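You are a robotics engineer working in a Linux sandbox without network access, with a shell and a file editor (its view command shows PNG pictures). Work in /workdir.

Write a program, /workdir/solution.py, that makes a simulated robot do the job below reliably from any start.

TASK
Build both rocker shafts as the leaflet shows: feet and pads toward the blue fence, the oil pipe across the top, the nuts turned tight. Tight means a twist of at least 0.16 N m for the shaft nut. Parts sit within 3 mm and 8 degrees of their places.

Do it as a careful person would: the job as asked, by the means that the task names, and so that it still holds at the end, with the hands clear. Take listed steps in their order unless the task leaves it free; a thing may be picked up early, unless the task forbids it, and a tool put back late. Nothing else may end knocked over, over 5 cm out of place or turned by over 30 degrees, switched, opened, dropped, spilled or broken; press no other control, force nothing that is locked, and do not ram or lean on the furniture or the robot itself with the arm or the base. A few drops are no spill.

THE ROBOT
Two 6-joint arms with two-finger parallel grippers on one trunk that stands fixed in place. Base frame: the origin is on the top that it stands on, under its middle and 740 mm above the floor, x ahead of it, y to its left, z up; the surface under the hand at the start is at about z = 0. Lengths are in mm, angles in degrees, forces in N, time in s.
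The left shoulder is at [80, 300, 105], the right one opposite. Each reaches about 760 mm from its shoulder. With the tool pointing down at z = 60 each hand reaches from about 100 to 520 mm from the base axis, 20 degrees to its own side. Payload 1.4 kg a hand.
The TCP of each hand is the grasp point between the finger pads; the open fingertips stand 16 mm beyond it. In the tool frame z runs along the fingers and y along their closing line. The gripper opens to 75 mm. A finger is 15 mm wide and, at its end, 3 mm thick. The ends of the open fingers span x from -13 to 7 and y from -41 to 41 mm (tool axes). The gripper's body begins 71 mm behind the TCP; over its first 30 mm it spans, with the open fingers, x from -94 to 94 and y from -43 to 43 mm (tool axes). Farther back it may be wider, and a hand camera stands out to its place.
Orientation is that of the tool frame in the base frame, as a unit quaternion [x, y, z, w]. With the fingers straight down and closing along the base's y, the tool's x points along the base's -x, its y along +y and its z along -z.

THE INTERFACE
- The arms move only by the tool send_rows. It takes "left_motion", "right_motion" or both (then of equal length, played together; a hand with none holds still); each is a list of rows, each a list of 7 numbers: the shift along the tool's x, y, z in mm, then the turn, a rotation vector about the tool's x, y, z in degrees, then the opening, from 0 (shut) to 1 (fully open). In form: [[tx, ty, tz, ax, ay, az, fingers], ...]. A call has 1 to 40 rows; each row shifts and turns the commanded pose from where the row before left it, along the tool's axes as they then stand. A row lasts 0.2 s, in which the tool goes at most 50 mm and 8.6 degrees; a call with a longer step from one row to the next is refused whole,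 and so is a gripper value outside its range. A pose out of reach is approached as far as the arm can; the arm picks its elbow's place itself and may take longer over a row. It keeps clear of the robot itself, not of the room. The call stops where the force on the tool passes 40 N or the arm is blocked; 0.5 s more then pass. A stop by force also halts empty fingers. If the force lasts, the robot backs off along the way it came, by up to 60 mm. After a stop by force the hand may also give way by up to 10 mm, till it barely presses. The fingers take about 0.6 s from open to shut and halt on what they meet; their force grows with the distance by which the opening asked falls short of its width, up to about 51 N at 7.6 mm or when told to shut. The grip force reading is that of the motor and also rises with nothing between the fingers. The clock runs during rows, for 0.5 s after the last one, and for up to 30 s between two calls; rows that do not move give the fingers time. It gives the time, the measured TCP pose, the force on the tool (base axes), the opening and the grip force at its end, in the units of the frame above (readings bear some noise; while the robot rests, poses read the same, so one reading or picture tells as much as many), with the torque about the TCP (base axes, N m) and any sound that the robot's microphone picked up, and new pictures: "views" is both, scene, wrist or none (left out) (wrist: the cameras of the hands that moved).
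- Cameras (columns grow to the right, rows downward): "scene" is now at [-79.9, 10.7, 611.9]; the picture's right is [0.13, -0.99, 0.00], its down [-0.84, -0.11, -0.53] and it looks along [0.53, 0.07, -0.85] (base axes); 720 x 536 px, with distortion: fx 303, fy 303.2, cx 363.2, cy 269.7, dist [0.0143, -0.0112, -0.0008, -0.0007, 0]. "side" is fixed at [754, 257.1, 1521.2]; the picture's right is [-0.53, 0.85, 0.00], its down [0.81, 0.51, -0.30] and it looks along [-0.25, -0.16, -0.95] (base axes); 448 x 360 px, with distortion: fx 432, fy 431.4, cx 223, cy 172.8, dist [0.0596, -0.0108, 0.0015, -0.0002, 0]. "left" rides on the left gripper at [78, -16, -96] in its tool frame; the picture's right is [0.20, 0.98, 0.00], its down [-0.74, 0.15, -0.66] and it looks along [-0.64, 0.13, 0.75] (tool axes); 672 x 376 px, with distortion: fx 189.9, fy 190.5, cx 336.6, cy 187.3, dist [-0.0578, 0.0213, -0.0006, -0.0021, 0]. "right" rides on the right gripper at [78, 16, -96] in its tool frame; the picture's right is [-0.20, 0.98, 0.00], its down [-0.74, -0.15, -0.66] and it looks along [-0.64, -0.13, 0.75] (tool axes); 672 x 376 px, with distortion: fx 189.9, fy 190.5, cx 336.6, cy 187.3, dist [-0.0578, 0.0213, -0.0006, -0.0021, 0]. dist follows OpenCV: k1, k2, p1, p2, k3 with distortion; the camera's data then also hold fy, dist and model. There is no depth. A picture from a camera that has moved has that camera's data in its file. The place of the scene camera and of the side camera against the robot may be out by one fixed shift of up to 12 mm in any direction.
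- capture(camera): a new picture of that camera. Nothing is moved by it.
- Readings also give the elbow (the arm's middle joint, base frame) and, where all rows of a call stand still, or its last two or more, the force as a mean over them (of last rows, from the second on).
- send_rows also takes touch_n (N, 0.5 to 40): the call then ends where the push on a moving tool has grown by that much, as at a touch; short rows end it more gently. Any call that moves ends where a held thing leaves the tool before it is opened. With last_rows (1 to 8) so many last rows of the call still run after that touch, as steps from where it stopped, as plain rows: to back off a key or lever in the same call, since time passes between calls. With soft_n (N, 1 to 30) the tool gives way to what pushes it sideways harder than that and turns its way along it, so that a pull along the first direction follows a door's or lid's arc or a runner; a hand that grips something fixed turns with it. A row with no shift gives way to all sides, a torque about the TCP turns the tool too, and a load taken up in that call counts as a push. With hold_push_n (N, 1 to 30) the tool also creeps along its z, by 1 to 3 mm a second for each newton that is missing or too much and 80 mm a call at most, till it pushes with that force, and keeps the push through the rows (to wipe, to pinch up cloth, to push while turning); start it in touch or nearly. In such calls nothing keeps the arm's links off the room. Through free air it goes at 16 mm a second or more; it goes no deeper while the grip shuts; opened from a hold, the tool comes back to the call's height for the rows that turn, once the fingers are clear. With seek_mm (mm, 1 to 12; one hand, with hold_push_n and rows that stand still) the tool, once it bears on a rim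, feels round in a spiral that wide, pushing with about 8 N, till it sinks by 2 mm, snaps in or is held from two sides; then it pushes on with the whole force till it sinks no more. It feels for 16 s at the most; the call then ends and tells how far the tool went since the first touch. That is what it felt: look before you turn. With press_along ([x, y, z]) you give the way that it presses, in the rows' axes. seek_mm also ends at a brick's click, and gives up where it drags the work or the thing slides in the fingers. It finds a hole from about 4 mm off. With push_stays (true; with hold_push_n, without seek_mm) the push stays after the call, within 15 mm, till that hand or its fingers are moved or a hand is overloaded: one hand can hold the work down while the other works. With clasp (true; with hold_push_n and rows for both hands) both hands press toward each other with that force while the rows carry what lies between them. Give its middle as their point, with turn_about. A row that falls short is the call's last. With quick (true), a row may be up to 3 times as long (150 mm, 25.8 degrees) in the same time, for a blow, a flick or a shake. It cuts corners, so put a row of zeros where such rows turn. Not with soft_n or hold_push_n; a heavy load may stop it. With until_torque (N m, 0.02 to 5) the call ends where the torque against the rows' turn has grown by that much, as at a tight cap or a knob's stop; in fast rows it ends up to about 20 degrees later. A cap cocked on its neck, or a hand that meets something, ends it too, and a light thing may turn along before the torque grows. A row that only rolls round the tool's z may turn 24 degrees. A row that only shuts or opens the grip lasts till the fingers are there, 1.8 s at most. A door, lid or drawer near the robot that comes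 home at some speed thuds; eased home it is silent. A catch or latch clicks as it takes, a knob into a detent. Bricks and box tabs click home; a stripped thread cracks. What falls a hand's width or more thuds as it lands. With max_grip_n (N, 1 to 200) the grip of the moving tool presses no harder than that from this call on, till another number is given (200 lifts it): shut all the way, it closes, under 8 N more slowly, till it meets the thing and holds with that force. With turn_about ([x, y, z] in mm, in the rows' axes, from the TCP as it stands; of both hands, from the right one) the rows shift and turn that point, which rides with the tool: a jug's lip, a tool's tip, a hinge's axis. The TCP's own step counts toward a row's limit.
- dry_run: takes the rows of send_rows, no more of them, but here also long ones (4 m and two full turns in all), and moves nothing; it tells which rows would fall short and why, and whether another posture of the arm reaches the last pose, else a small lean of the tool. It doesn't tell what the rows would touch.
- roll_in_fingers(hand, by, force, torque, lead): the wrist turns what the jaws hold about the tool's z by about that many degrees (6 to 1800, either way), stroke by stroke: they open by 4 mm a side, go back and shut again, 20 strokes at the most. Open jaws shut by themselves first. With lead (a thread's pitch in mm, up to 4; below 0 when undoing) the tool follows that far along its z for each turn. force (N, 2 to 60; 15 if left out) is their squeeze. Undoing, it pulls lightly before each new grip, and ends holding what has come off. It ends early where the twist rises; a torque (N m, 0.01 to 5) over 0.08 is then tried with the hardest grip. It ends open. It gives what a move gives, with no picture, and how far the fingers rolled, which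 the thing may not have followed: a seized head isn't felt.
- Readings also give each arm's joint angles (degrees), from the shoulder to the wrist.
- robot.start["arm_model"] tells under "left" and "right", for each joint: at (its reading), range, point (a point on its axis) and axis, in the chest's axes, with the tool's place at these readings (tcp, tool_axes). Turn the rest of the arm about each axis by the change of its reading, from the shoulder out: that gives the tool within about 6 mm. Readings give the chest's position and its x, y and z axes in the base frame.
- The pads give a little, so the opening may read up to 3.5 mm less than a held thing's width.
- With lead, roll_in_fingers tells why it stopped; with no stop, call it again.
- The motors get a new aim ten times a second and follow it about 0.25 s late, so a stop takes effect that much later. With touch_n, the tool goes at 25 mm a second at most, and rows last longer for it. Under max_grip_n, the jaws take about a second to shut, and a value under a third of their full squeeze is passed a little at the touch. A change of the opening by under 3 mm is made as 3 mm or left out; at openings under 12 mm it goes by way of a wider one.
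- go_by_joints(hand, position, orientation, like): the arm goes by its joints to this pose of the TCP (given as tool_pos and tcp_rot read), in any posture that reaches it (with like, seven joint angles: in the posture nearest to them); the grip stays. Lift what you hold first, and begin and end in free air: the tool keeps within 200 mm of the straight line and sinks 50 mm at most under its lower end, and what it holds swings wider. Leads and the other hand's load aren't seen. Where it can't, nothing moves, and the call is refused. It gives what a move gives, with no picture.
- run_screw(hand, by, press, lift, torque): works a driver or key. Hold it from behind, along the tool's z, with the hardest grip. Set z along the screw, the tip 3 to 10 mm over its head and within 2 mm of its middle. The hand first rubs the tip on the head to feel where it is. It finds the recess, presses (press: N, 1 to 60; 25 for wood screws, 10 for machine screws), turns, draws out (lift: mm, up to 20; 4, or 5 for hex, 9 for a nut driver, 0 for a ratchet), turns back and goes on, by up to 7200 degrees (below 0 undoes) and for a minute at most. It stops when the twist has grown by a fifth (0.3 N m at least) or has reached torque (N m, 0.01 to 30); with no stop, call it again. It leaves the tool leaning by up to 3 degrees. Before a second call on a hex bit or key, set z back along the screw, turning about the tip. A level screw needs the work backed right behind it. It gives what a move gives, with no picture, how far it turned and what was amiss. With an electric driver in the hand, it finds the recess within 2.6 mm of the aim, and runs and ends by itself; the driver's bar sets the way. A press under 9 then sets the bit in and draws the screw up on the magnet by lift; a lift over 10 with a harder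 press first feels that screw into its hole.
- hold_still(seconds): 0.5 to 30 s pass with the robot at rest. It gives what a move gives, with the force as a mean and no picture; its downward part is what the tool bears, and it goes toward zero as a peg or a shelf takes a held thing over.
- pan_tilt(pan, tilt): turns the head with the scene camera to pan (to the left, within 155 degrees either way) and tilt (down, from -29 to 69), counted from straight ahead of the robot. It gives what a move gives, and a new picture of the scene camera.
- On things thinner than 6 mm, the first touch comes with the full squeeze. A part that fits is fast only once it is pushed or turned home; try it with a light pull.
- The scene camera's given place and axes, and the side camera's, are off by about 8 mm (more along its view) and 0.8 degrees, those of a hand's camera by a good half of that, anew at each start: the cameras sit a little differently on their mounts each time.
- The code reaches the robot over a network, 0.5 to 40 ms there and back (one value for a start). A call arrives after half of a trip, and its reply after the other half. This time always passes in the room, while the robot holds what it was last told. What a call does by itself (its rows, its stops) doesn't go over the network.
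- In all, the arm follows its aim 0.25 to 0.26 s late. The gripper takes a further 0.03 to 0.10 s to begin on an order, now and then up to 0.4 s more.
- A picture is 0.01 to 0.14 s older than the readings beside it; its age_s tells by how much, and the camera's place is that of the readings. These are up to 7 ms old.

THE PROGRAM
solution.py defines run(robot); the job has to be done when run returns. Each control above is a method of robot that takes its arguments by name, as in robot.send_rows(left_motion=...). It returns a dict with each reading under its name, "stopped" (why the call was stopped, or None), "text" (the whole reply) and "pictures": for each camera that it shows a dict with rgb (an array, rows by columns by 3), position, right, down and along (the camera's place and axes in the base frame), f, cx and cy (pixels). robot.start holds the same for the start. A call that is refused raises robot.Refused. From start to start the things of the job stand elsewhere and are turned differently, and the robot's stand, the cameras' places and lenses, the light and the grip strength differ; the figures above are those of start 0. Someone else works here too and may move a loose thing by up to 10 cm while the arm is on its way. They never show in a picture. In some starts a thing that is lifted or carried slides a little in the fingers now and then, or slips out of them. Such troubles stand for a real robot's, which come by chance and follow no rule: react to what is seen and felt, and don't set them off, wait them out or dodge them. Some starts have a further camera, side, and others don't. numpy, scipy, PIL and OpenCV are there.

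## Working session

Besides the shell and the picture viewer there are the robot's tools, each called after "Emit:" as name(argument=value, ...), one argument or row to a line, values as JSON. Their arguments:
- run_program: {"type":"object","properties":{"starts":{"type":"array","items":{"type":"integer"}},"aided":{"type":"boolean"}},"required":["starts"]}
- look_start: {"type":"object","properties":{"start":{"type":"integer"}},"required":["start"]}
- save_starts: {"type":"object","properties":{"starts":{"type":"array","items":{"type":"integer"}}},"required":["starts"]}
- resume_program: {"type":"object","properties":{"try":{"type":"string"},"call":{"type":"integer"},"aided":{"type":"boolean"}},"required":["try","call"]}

Start 0 reads:
clock: 0.0
left_tool_pos: [397.0, 293.8, 117.3]
left_tcp_rot: [-0.003, 1.0, -0.005, -0.003]
left_wrist_force: [-0.1, -1.0, -0.3]
left_wrist_torque: [-0.01, -0.03, 0.0]
left_finger_gap: 74.9
left_grip_force: 0.1
left_joint angles: [0.6, 24.7, 0.0, 76.2, 79.4, 89.4, 0.9]
left_elbow: [190.1, 299.0, 345.0]
right_tool_pos: [397.5, -294.5, 125.1]
right_tcp_rot: [0.003, 1.0, 0.004, -0.005]
right_wrist_force: [-0.1, -0.7, -0.1]
right_wrist_torque: [-0.01, 0.0, 0.04]
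right_finger_gap: 74.9
right_grip_force: 0.1
right_joint angles: [0.5, 25.3, 0.0, 73.6, 81.7, 89.5, 0.9]
right_elbow: [192.8, -298.8, 344.2]
chest position: [0.0, -0.0, 105.0]
chest axes: [[1.0, 0.0, 0.0], [0.0, 1.0, 0.0], [0.0, 0.0, 1.0]]
head pan, tilt: [7.6, 58.0]
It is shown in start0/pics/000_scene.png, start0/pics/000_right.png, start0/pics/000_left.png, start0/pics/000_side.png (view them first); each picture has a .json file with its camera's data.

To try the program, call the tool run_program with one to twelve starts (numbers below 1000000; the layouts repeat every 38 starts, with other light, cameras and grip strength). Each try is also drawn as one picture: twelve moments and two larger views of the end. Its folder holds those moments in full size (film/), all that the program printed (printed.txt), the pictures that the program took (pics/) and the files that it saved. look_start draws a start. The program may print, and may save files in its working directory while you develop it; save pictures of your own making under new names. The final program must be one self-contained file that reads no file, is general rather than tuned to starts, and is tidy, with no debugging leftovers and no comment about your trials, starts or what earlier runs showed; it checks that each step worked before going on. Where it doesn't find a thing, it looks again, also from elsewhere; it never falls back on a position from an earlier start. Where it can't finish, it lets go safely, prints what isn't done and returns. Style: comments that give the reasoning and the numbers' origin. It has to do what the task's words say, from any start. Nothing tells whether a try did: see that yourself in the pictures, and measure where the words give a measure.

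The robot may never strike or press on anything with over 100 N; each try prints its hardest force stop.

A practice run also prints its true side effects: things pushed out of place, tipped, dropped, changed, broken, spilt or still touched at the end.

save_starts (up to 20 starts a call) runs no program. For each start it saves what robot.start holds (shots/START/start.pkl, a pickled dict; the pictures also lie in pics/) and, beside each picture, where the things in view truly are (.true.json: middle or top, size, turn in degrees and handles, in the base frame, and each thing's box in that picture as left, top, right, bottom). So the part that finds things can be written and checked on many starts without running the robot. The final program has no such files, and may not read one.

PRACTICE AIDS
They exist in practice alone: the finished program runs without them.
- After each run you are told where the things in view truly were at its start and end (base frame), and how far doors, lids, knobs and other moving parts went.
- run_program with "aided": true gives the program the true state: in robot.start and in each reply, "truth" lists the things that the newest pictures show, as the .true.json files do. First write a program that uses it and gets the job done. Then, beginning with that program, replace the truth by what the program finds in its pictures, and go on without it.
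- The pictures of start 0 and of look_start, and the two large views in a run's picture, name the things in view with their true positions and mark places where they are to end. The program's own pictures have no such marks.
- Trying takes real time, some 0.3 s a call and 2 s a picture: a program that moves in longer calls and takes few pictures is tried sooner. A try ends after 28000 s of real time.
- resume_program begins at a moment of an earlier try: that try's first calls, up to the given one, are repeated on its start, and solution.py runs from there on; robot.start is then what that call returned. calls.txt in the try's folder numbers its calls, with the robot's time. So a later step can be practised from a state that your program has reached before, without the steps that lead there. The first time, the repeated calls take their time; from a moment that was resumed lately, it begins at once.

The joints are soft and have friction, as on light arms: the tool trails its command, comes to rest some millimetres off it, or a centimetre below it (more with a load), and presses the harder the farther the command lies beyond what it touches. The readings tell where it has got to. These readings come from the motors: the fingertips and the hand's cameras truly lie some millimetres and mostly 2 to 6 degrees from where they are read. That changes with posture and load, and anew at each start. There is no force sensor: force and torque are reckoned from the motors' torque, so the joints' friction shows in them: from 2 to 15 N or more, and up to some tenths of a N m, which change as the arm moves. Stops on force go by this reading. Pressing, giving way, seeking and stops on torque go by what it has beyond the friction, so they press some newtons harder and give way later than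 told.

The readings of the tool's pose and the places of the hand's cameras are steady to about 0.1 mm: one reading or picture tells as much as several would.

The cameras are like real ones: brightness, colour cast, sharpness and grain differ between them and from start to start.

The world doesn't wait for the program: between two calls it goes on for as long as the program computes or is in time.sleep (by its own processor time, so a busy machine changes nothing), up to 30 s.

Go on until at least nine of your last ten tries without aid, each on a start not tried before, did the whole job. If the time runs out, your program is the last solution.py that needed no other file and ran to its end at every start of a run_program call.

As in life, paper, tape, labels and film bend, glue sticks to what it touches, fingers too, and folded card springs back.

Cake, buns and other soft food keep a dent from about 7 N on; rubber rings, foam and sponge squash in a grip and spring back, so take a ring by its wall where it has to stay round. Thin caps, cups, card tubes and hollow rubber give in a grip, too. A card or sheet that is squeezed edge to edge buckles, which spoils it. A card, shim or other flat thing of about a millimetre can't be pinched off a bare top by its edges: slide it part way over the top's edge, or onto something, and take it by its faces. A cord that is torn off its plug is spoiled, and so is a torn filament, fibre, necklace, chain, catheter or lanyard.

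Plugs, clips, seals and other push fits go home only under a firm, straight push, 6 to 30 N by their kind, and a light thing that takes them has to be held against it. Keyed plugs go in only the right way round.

```bash
cd /workdir; ls -laR . | head -50; cat start0/pics/*.json; nproc; free -g; python3 -c "import cv2, scipy, numpy; print(cv2.__version__, scipy.__version__, numpy.__version__)"
```

```text
.:
total 16
drwxr-xr-x  4 agent agent 4096 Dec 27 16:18 .
drwxr-xr-x 22 root  root  4096 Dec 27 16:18 ..
drwxr-xr-x  2 agent agent 4096 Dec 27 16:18 pics
drwxr-xr-x  3 agent agent 4096 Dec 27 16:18 start0

./pics:
total 8
drwxr-xr-x 2 agent agent 4096 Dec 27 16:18 .
drwxr-xr-x 4 agent agent 4096 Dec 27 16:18 ..

./start0:
total 12
drwxr-xr-x 3 agent agent 4096 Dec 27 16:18 .
drwxr-xr-x 4 agent agent 4096 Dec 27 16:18 ..
drwxr-xr-x 2 agent agent 4096 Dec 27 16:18 pics

./start0/pics:
total 1456
drwxr-xr-x 2 agent agent   4096 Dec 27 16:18 .
drwxr-xr-x 3 agent agent   4096 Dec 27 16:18 ..
-rw-r--r-- 1 agent agent    275 Jan  1  1970 000_left.json
-rw-r--r-- 1 agent agent 315730 Jan  1  1970 000_left.png
-rw-r--r-- 1 agent agent    277 Jan  1  1970 000_right.json
-rw-r--r-- 1 agent agent 342385 Jan  1  1970 000_right.png
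-rw-r--r-- 1 agent agent    273 Jan  1  1970 000_scene.json
-rw-r--r-- 1 agent agent 510488 Jan  1  1970 000_scene.png
-rw-r--r-- 1 agent agent    274 Jan  1  1970 000_side.json
-rw-r--r-- 1 agent agent 289147 Jan  1  1970 000_side.png
{"position": [319.7, 278.1, 214.7], "right": [-0.2084, 0.978, -0.0097], "down": [0.7412, 0.1643, 0.6509], "along": [0.6383, 0.1284, -0.7591], "f": 189.9, "cx": 336.6, "cy": 187.3, "fy": 190.5, "dist": [-0.0578, 0.0213, -0.0006, -0.0021, 0], "model": "radial", "age_s": 0.051}{"position": [320.5, -279.0, 223.0], "right": [0.2088, 0.9779, 0.0064], "down": [0.7445, -0.1632, 0.6475], "along": [0.6342, -0.1304, -0.7621], "f": 189.9, "cx": 336.6, "cy": 187.3, "fy": 190.5, "dist": [-0.0578, 0.0213, -0.0006, -0.0021, 0], "model": "radial", "age_s": 0.047}{"position": [-79.9, 10.7, 611.9], "right": [0.133, -0.9911, 0.0], "down": [-0.8405, -0.1128, -0.5299], "along": [0.5252, 0.0705, -0.8481], "f": 303.0, "cx": 363.2, "cy": 269.7, "fy": 303.2, "dist": [0.0143, -0.0112, -0.0008, -0.0007, 0], "model": "radial", "age_s": 0.033}{"position": [754.0, 257.1, 1521.2], "right": [-0.5343, 0.8453, 0.0], "down": [0.8067, 0.5099, -0.2988], "along": [-0.2526, -0.1597, -0.9543], "f": 432.0, "cx": 223.0, "cy": 172.8, "fy": 431.4, "dist": [0.0596, -0.0108, 0.0015, -0.0002, 0], "model": "radial", "age_s": 0.04}2
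               total        used        free      shared  buff/cache   available
Mem:               3           0           3           0           0           3
Swap:              0           0           0
4.12.0 1.16.1 2.3.5
```

View /workdir/start0/pics/000_scene.png

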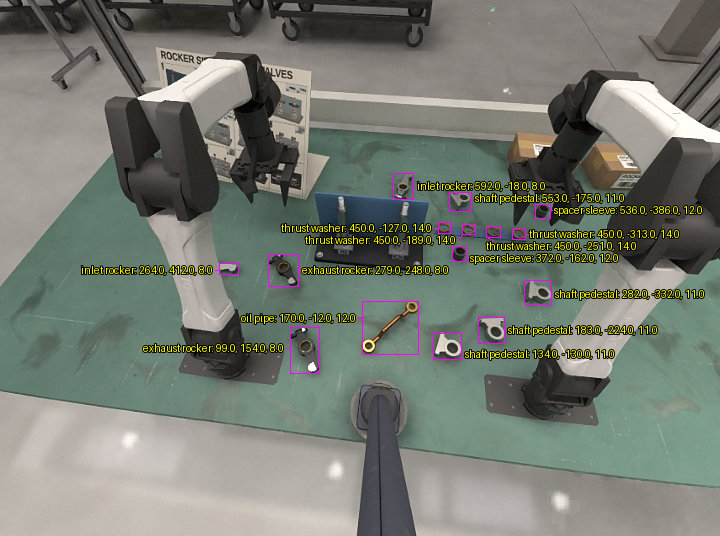

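View /workdir/start0/pics/000_right.png

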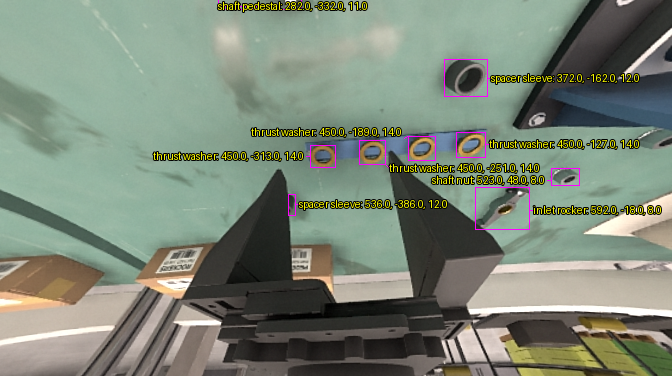

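View /workdir/start0/pics/000_left.png

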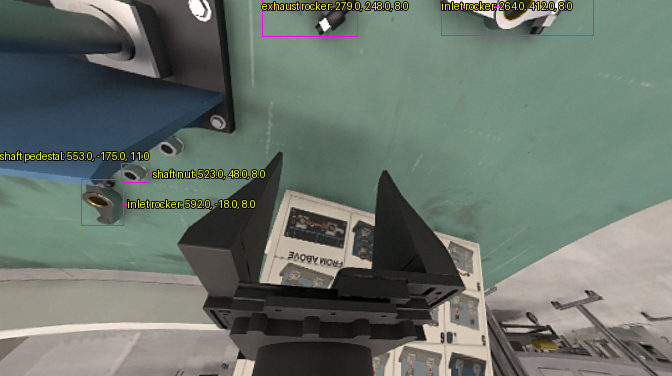

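View /workdir/start0/pics/000_side.png

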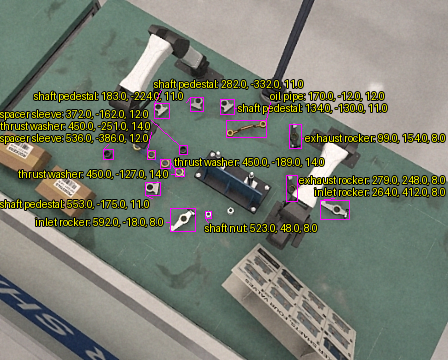

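Emit:
save_starts(
  starts=[0,1,2,3,4,5,6,7,8,9,10,11,12,13,14,15,16,17,18,19],
)

```text
shots/0: start.pkl, pics/000_scene.true.json, pics/000_right.true.json, pics/000_left.true.json, pics/000_side.true.json
shots/1: start.pkl, pics/000_scene.true.json, pics/000_right.true.json, pics/000_left.true.json, pics/000_side.true.json
shots/2: start.pkl, pics/000_scene.true.json, pics/000_right.true.json, pics/000_left.true.json, pics/000_side.true.json
shots/3: start.pkl, pics/000_scene.true.json, pics/000_right.true.json, pics/000_left.true.json, pics/000_side.true.json
shots/4: start.pkl, pics/000_scene.true.json, pics/000_right.true.json, pics/000_left.true.json, pics/000_side.true.json
shots/5: start.pkl, pics/000_scene.true.json, pics/000_right.true.json, pics/000_left.true.json, pics/000_side.true.json
shots/6: start.pkl, pics/000_scene.true.json, pics/000_right.true.json, pics/000_left.true.json, pics/000_side.true.json
shots/7: start.pkl, pics/000_scene.true.json, pics/000_right.true.json, pics/000_left.true.json, pics/000_side.true.json
shots/8: start.pkl, pics/000_scene.true.json, pics/000_right.true.json, pics/000_left.true.json, pics/000_side.true.json
shots/9: start.pkl, pics/000_scene.true.json, pics/000_right.true.json, pics/000_left.true.json, pics/000_side.true.json
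shots/10: start.pkl, pics/000_scene.true.json, pics/000_right.true.json, pics/000_left.true.json, pics/000_side.true.json
shots/11: start.pkl, pics/000_scene.true.json, pics/000_right.true.json, pics/000_left.true.json, pics/000_side.true.json
shots/12: start.pkl, pics/000_scene.true.json, pics/000_right.true.json, pics/000_left.true.json, pics/000_side.true.json
shots/13: start.pkl, pics/000_scene.true.json, pics/000_right.true.json, pics/000_left.true.json, pics/000_side.true.json
shots/14: start.pkl, pics/000_scene.true.json, pics/000_right.true.json, pics/000_left.true.json, pics/000_side.true.json
shots/15: start.pkl, pics/000_scene.true.json, pics/000_right.true.json, pics/000_left.true.json, pics/000_side.true.json
shots/16: start.pkl, pics/000_scene.true.json, pics/000_right.true.json, pics/000_left.true.json, pics/000_side.true.json
shots/17: start.pkl, pics/000_scene.true.json, pics/000_right.true.json, pics/000_left.true.json, pics/000_side.true.json
shots/18: start.pkl, pics/000_scene.true.json, pics/000_right.true.json, pics/000_left.true.json, pics/000_side.true.json
shots/19: start.pkl, pics/000_scene.true.json, pics/000_right.true.json, pics/000_left.true.json, pics/000_side.true.json
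```

Emit:
look_start(
  start=1,
)

```text
clock: 0.0
left_tool_pos: [397.9, 294.1, 123.5]
left_tcp_rot: [-0.002, 1.0, -0.005, -0.002]
left_wrist_force: [0.7, -0.2, 0.7]
left_wrist_torque: [-0.01, -0.01, -0.01]
left_finger_gap: 75.0
left_grip_force: 0.1
left_joint angles: [0.6, 24.9, 0.0, 74.5, 80.8, 89.4, 0.8]
left_elbow: [190.8, 298.8, 344.1]
right_tool_pos: [395.3, -294.5, 128.1]
right_tcp_rot: [0.001, 1.0, 0.004, -0.011]
right_wrist_force: [-0.1, -0.2, 0.3]
right_wrist_torque: [-0.02, 0.01, -0.02]
right_finger_gap: 75.0
right_grip_force: 0.0
right_joint angles: [0.6, 25.5, 0.0, 72.8, 83.0, 89.5, 0.7]
right_elbow: [194.1, -298.9, 342.9]
chest position: [-0.1, -0.1, 105.0]
chest axes: [[1.0, 0.0, 0.0], [0.0, 1.0, 0.0], [0.0, 0.0, 1.0]]
head pan, tilt: [15.4, 55.1]
pictures: runs/002_start1/pics/000_scene.png, runs/002_start1/pics/000_right.png, runs/002_start1/pics/000_left.png, runs/002_start1/pics/000_side.png
```

```bash
cd /workdir; ls -R shots/0 runs; cat shots/0/pics/000_scene.true.json; echo; cat shots/0/pics/000_side.true.json; python3 -c "
import pickle
d=pickle.load(open('shots/0/start.pkl','rb'))
for k,v in d.items():
    if k=='pictures':
        for c,p in v.items(): print(c,{kk:(vv.shape if kk=='rgb' else vv) for kk,vv in p.items()})
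    else: print(k, repr(v))
"
```

```text
runs:
002_start1

runs/002_start1:
pics

runs/002_start1/pics:
000_left.json
000_left.png
000_right.json
000_right.png
000_scene.json
000_scene.png
000_side.json
000_side.png

shots/0:
pics
start.pkl

shots/0/pics:
000_left.json
000_left.png
000_left.true.json
000_right.json
000_right.png
000_right.true.json
000_scene.json
000_scene.png
000_scene.true.json
000_side.json
000_side.png
000_side.true.json
{"time_s": 0.0, "things": [{"name": "shaft pedestal", "centre": [134.0, -130.0, 11.0], "size": [46.0, 46.0, 22.0], "yaw": -16.0, "tilt": 0, "foot_top_z": [0.0, 22.0], "box": [433, 333, 461, 359]}, {"name": "thrust washer", "centre": [450.0, -127.0, 14.0], "size": [32.0, 32.0, 4.0], "yaw": -90.0, "tilt": 0, "foot_top_z": [12.0, 16.0], "box": [438, 222, 450, 233]}, {"name": "inlet rocker", "centre": [592.0, -18.0, 8.0], "size": [104.0, 38.0, 16.0], "yaw": 168.0, "tilt": 0, "foot_top_z": [0.0, 16.0], "box": [393, 173, 413, 199]}, {"name": "spacer sleeve", "centre": [536.0, -386.0, 12.0], "size": [28.0, 28.0, 24.0], "yaw": -102.0, "tilt": 0, "foot_top_z": [0.0, 24.0], "box": [535, 204, 550, 218]}, {"name": "inlet rocker", "centre": [264.0, 412.0, 8.0], "size": [104.0, 38.0, 16.0], "yaw": 99.0, "tilt": 0, "foot_top_z": [0.0, 16.0], "box": [219, 263, 238, 274]}, {"name": "thrust washer", "centre": [450.0, -189.0, 14.0], "size": [32.0, 32.0, 4.0], "yaw": -90.0, "tilt": 0, "foot_top_z": [12.0, 16.0], "box": [462, 224, 475, 234]}, {"name": "shaft pedestal", "centre": [183.0, -224.0, 11.0], "size": [46.0, 46.0, 22.0], "yaw": -79.0, "tilt": 0, "foot_top_z": [0.0, 22.0], "box": [478, 317, 504, 343]}, {"name": "shaft pedestal", "centre": [553.0, -175.0, 11.0], "size": [46.0, 46.0, 22.0], "yaw": 27.0, "tilt": 0, "foot_top_z": [0.0, 22.0], "box":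 [449, 192, 471, 211]}, {"name": "thrust washer", "centre": [450.0, -251.0, 14.0], "size": [32.0, 32.0, 4.0], "yaw": -90.0, "tilt": 0, "foot_top_z": [12.0, 16.0], "box": [486, 226, 500, 237]}, {"name": "exhaust rocker", "centre": [99.0, 154.0, 8.0], "size": [96.0, 38.0, 16.0], "yaw": 36.0, "tilt": 0, "foot_top_z": [0.0, 16.0], "box": [290, 327, 319, 373]}, {"name": "spacer sleeve", "centre": [372.0, -162.0, 12.0], "size": [28.0, 28.0, 24.0], "yaw": 86.0, "tilt": 0, "foot_top_z": [0.0, 24.0], "box": [452, 246, 466, 261]}, {"name": "exhaust rocker", "centre": [279.0, 248.0, 8.0], "size": [96.0, 38.0, 16.0], "yaw": 47.0, "tilt": 0, "foot_top_z": [0.0, 16.0], "box": [268, 254, 298, 286]}, {"name": "thrust washer", "centre": [450.0, -313.0, 14.0], "size": [32.0, 32.0, 4.0], "yaw": -90.0, "tilt": 0, "foot_top_z": [12.0, 16.0], "box": [512, 228, 525, 239]}, {"name": "shaft pedestal", "centre": [282.0, -332.0, 11.0], "size": [46.0, 46.0, 22.0], "yaw": -14.0, "tilt": 0, "foot_top_z": [0.0, 22.0], "box": [524, 280, 551, 304]}, {"name": "oil pipe", "centre": [170.0, -12.0, 12.0], "size": [158.0, 28.0, 24.0], "yaw": 139.0, "tilt": 0, "foot_top_z": [0.0, 25.0], "box": [362, 301, 418, 354]}, {"name": "shaft nut", "centre": [523.0, 48.0, 8.0], "size": [23.0, 23.0, 15.0], "yaw": -61.0, "tilt": 0, "foot_top_z": [0.0, 15.0]}]}
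{"time_s": 0.0, "things": [{"name": "shaft pedestal", "centre": [134.0, -130.0, 11.0], "size": [46.0, 46.0, 22.0], "yaw": -16.0, "tilt": 0, "foot_top_z": [0.0, 22.0], "box": [220, 99, 234, 114]}, {"name": "thrust washer", "centre": [450.0, -127.0, 14.0], "size": [32.0, 32.0, 4.0], "yaw": -90.0, "tilt": 0, "foot_top_z": [12.0, 16.0], "box": [175, 168, 184, 176]}, {"name": "inlet rocker", "centre": [592.0, -18.0, 8.0], "size": [104.0, 38.0, 16.0], "yaw": 168.0, "tilt": 0, "foot_top_z": [0.0, 16.0], "box": [170, 208, 195, 231]}, {"name": "spacer sleeve", "centre": [536.0, -386.0, 12.0], "size": [28.0, 28.0, 24.0], "yaw": -102.0, "tilt": 0, "foot_top_z": [0.0, 24.0], "box": [103, 149, 113, 159]}, {"name": "inlet rocker", "centre": [264.0, 412.0, 8.0], "size": [104.0, 38.0, 16.0], "yaw": 99.0, "tilt": 0, "foot_top_z": [0.0, 16.0], "box": [320, 200, 349, 219]}, {"name": "thrust washer", "centre": [450.0, -189.0, 14.0], "size": [32.0, 32.0, 4.0], "yaw": -90.0, "tilt": 0, "foot_top_z": [12.0, 16.0], "box": [160, 159, 170, 168]}, {"name": "shaft pedestal", "centre": [183.0, -224.0, 11.0], "size": [46.0, 46.0, 22.0], "yaw": -79.0, "tilt": 0, "foot_top_z": [0.0, 22.0], "box": [190, 97, 203, 111]}, {"name": "shaft pedestal", "centre": [553.0, -175.0, 11.0], "size": [46.0, 46.0, 22.0], "yaw": 27.0, "tilt": 0, "foot_top_z": [0.0, 22.0], "box": [145, 182, 160, 195]}, {"name": "thrust washer", "centre": [450.0, -251.0, 14.0], "size": [32.0, 32.0, 4.0], "yaw": -90.0, "tilt": 0, "foot_top_z": [12.0, 16.0], "box": [147, 150, 155, 159]}, {"name": "exhaust rocker", "centre": [99.0, 154.0, 8.0], "size": [96.0, 38.0, 16.0], "yaw": 36.0, "tilt": 0, "foot_top_z": [0.0, 16.0], "box": [289, 124, 301, 148]}, {"name": "spacer sleeve", "centre": [372.0, -162.0, 12.0], "size": [28.0, 28.0, 24.0], "yaw":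 86.0, "tilt": 0, "foot_top_z": [0.0, 24.0], "box": [179, 145, 187, 154]}, {"name": "exhaust rocker", "centre": [279.0, 248.0, 8.0], "size": [96.0, 38.0, 16.0], "yaw": 47.0, "tilt": 0, "foot_top_z": [0.0, 16.0], "box": [286, 175, 297, 201]}, {"name": "thrust washer", "centre": [450.0, -313.0, 14.0], "size": [32.0, 32.0, 4.0], "yaw": -90.0, "tilt": 0, "foot_top_z": [12.0, 16.0]}, {"name": "shaft pedestal", "centre": [282.0, -332.0, 11.0], "size": [46.0, 46.0, 22.0], "yaw": -14.0, "tilt": 0, "foot_top_z": [0.0, 22.0], "box": [154, 103, 169, 118]}, {"name": "oil pipe", "centre": [170.0, -12.0, 12.0], "size": [158.0, 28.0, 24.0], "yaw": 139.0, "tilt": 0, "foot_top_z": [0.0, 25.0], "box": [226, 120, 266, 137]}, {"name": "shaft nut", "centre": [523.0, 48.0, 8.0], "size": [23.0, 23.0, 15.0], "yaw": -61.0, "tilt": 0, "foot_top_z": [0.0, 15.0], "box": [205, 211, 211, 218]}]}stopped None
text 'clock: 0.0\nleft_tool_pos: [397.0, 293.8, 117.3]\nleft_tcp_rot: [-0.003, 1.0, -0.005, -0.003]\nleft_wrist_force: [-0.1, -1.0, -0.3]\nleft_wrist_torque: [-0.01, -0.03, 0.0]\nleft_finger_gap: 74.9\nleft_grip_force: 0.1\nleft_joint angles: [0.6, 24.7, 0.0, 76.2, 79.4, 89.4, 0.9]\nleft_elbow: [190.1, 299.0, 345.0]\nright_tool_pos: [397.5, -294.5, 125.1]\nright_tcp_rot: [0.003, 1.0, 0.004, -0.005]\nright_wrist_force: [-0.1, -0.7, -0.1]\nright_wrist_torque: [-0.01, 0.0, 0.04]\nright_finger_gap: 74.9\nright_grip_force: 0.1\nright_joint angles: [0.5, 25.3, 0.0, 73.6, 81.7, 89.5, 0.9]\nright_elbow: [192.8, -298.8, 344.2]\nchest position: [0.0, -0.0, 105.0]\nchest axes: [[1.0, 0.0, 0.0], [0.0, 1.0, 0.0], [0.0, 0.0, 1.0]]\nhead pan, tilt: [7.6, 58.0]'
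clock 0.0
left_tool_pos [397.0, 293.8, 117.3]
left_tcp_rot [-0.003, 1.0, -0.005, -0.003]
left_wrist_force [-0.1, -1.0, -0.3]
left_wrist_torque [-0.01, -0.03, 0.0]
left_finger_gap 74.9
left_grip_force 0.1
left_joint angles [0.6, 24.7, 0.0, 76.2, 79.4, 89.4, 0.9]
left_elbow [190.1, 299.0, 345.0]
right_tool_pos [397.5, -294.5, 125.1]
right_tcp_rot [0.003, 1.0, 0.004, -0.005]
right_wrist_force [-0.1, -0.7, -0.1]
right_wrist_torque [-0.01, 0.0, 0.04]
right_finger_gap 74.9
right_grip_force 0.1
right_joint angles [0.5, 25.3, 0.0, 73.6, 81.7, 89.5, 0.9]
right_elbow [192.8, -298.8, 344.2]
chest position [0.0, -0.0, 105.0]
chest axes [[1.0, 0.0, 0.0], [0.0, 1.0, 0.0], [0.0, 0.0, 1.0]]
head pan, tilt [7.6, 58.0]
scene {'position': array([-79.9,  10.7, 611.9]), 'right': array([ 0.133 , -0.9911,  0.    ]), 'down': array([-0.8405, -0.1128, -0.5299]), 'along': array([ 0.5252,  0.0705, -0.8481]), 'f': 303.0, 'cx': 363.2, 'cy': 269.7, 'fy': 303.2, 'dist': array([ 0.0143, -0.0112, -0.0008, -0.0007,  0.    ]), 'model': 'radial', 'age_s': 0.033, 'rgb': (536, 720, 3)}
right {'position': array([ 320.5, -279. ,  223. ]), 'right': array([0.2088, 0.9779, 0.0064]), 'down': array([ 0.7445, -0.1632,  0.6475]), 'along': array([ 0.6342, -0.1304, -0.7621]), 'f': 189.9, 'cx': 336.6, 'cy': 187.3, 'fy': 190.5, 'dist': array([-0.0578,  0.0213, -0.0006, -0.0021,  0.    ]), 'model': 'radial', 'age_s': 0.047, 'rgb': (376, 672, 3)}
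left {'position': array([319.7, 278.1, 214.7]), 'right': array([-0.2084,  0.978 , -0.0097]), 'down': array([0.7412, 0.1643, 0.6509]), 'along': array([ 0.6383,  0.1284, -0.7591]), 'f': 189.9, 'cx': 336.6, 'cy': 187.3, 'fy': 190.5, 'dist': array([-0.0578,  0.0213, -0.0006, -0.0021,  0.    ]), 'model': 'radial', 'age_s': 0.051, 'rgb': (376, 672, 3)}
side {'position': array([ 754. ,  257.1, 1521.2]), 'right': array([-0.5343,  0.8453,  0.    ]), 'down': array([ 0.8067,  0.5099, -0.2988]), 'along': array([-0.2526, -0.1597, -0.9543]), 'f': 432.0, 'cx': 223.0, 'cy': 172.8, 'fy': 431.4, 'dist': array([ 0.0596, -0.0108,  0.0015, -0.0002,  0.    ]), 'model': 'radial', 'age_s': 0.04, 'rgb': (360, 448, 3)}
arm_model {'left': {'at': [0.62, 24.72, 0.0, 76.15, 79.42, 89.38, 0.88], 'range': [[-148.0, 173.0], [-88.0, 118.0], [0.0, 0.0], [2.0, 175.0], [-88.0, 88.0], [2.0, 178.0], [-118.0, 118.0]], 'point': [[60.0, 300.0, -40.9], [80.0, 299.8, 0.0], [80.0, 299.8, 0.0], [190.4, 298.6, 239.8], [442.3, 295.9, 252.5], [481.4, 295.5, 178.3], [441.7, 295.5, 143.2]], 'axis': [[0.0, 0.0, -1.0], [0.0108, 0.9999, 0.0], [0.0, 0.0, 0.0], [0.0108, 0.9999, 0.0], [0.0108, 0.9999, 0.0], [0.9999, -0.0108, -0.0052], [0.0053, 0.0108, 0.9999]], 'slides': [False, False, False, False, False, False, False], 'tcp': [397.1, 293.9, 12.5], 'tool_axes': [[-1.0, -0.0046, 0.0053], [-0.0047, 0.9999, -0.0108], [-0.0053, -0.0108, -0.9999]]}, 'right': {'at': [0.51, 25.29, 0.0, 73.62, 81.69, 89.47, 0.91], 'range': [[-148.0, 173.0], [-88.0, 118.0], [0.0, 0.0], [2.0, 175.0], [-88.0, 88.0], [2.0, 178.0], [-118.0, 118.0]], 'point': [[60.0, -300.0, -40.9], [80.0, -299.8, 0.0], [80.0, -299.8, 0.0], [192.8, -298.8, 238.7], [444.1, -296.5, 260.1], [482.8, -296.2, 185.7], [443.0, -296.2, 150.8]], 'axis': [[0.0, 0.0, 1.0], [-0.0089, 1.0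, 0.0], [0.0, 0.0, 0.0], [-0.0089, 1.0, 0.0], [-0.0089, 1.0, 0.0], [-0.9999, -0.0089, 0.0104], [-0.0104, 0.0091, -0.9999]], 'slides': [False, False, False, False, False, False, False], 'tcp': [397.6, -294.7, 20.2], 'tool_axes': [[-0.9999, 0.0069, 0.0105], [0.007, 0.9999, 0.0091], [-0.0104, 0.0091, -0.9999]]}}
```

View /workdir/runs/002_start1/pics/000_scene.png

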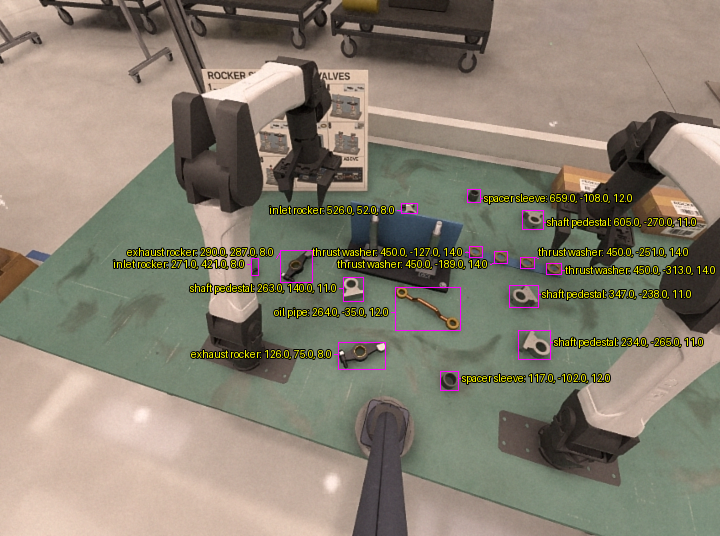

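Emit:
save_starts(
  starts=[20,21,22,23,24,25,26,27,28,29,30,31,32,33,34,35,36,37],
)

```text
shots/20: start.pkl, pics/000_scene.true.json, pics/000_right.true.json, pics/000_left.true.json, pics/000_side.true.json
shots/21: start.pkl, pics/000_scene.true.json, pics/000_right.true.json, pics/000_left.true.json, pics/000_side.true.json
shots/22: start.pkl, pics/000_scene.true.json, pics/000_right.true.json, pics/000_left.true.json, pics/000_side.true.json
shots/23: start.pkl, pics/000_scene.true.json, pics/000_right.true.json, pics/000_left.true.json, pics/000_side.true.json
shots/24: start.pkl, pics/000_scene.true.json, pics/000_right.true.json, pics/000_left.true.json, pics/000_side.true.json
shots/25: start.pkl, pics/000_scene.true.json, pics/000_right.true.json, pics/000_left.true.json, pics/000_side.true.json
shots/26: start.pkl, pics/000_scene.true.json, pics/000_right.true.json, pics/000_left.true.json, pics/000_side.true.json
shots/27: start.pkl, pics/000_scene.true.json, pics/000_right.true.json, pics/000_left.true.json, pics/000_side.true.json
shots/28: start.pkl, pics/000_scene.true.json, pics/000_right.true.json, pics/000_left.true.json, pics/000_side.true.json
shots/29: start.pkl, pics/000_scene.true.json, pics/000_right.true.json, pics/000_left.true.json, pics/000_side.true.json
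shots/30: start.pkl, pics/000_scene.true.json, pics/000_right.true.json, pics/000_left.true.json, pics/000_side.true.json
shots/31: start.pkl, pics/000_scene.true.json, pics/000_right.true.json, pics/000_left.true.json, pics/000_side.true.json
shots/32: start.pkl, pics/000_scene.true.json, pics/000_right.true.json, pics/000_left.true.json, pics/000_side.true.json
shots/33: start.pkl, pics/000_scene.true.json, pics/000_right.true.json, pics/000_left.true.json, pics/000_side.true.json
shots/34: start.pkl, pics/000_scene.true.json, pics/000_right.true.json, pics/000_left.true.json, pics/000_side.true.json
shots/35: start.pkl, pics/000_scene.true.json, pics/000_right.true.json, pics/000_left.true.json, pics/000_side.true.json
shots/36: start.pkl, pics/000_scene.true.json, pics/000_right.true.json, pics/000_left.true.json, pics/000_side.true.json
shots/37: start.pkl, pics/000_scene.true.json, pics/000_right.true.json, pics/000_left.true.json, pics/000_side.true.json
```

```bash
cd /workdir; mkdir -p v dev; python3 -c "
import cv2
im=cv2.imread('shots/0/pics/000_scene.png')
cv2.imwrite('v/a.png',cv2.resize(im[130:400,200:600],None,fx=3.5,fy=3.5,interpolation=cv2.INTER_CUBIC))
"; df -h /workdir; pip list 2>/dev/null | head -80; which gcc g++ clang
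```

```text
Filesystem      Size  Used Avail Use% Mounted on
/dev/vda        252G  1.5G   80G   2% /which: no gcc in (/usr/local/sbin:/usr/local/bin:/usr/sbin:/usr/bin:/sbin:/bin)
which: no g++ in (/usr/local/sbin:/usr/local/bin:/usr/sbin:/usr/bin:/sbin:/bin)
which: no clang in (/usr/local/sbin:/usr/local/bin:/usr/sbin:/usr/bin:/sbin:/bin)
```

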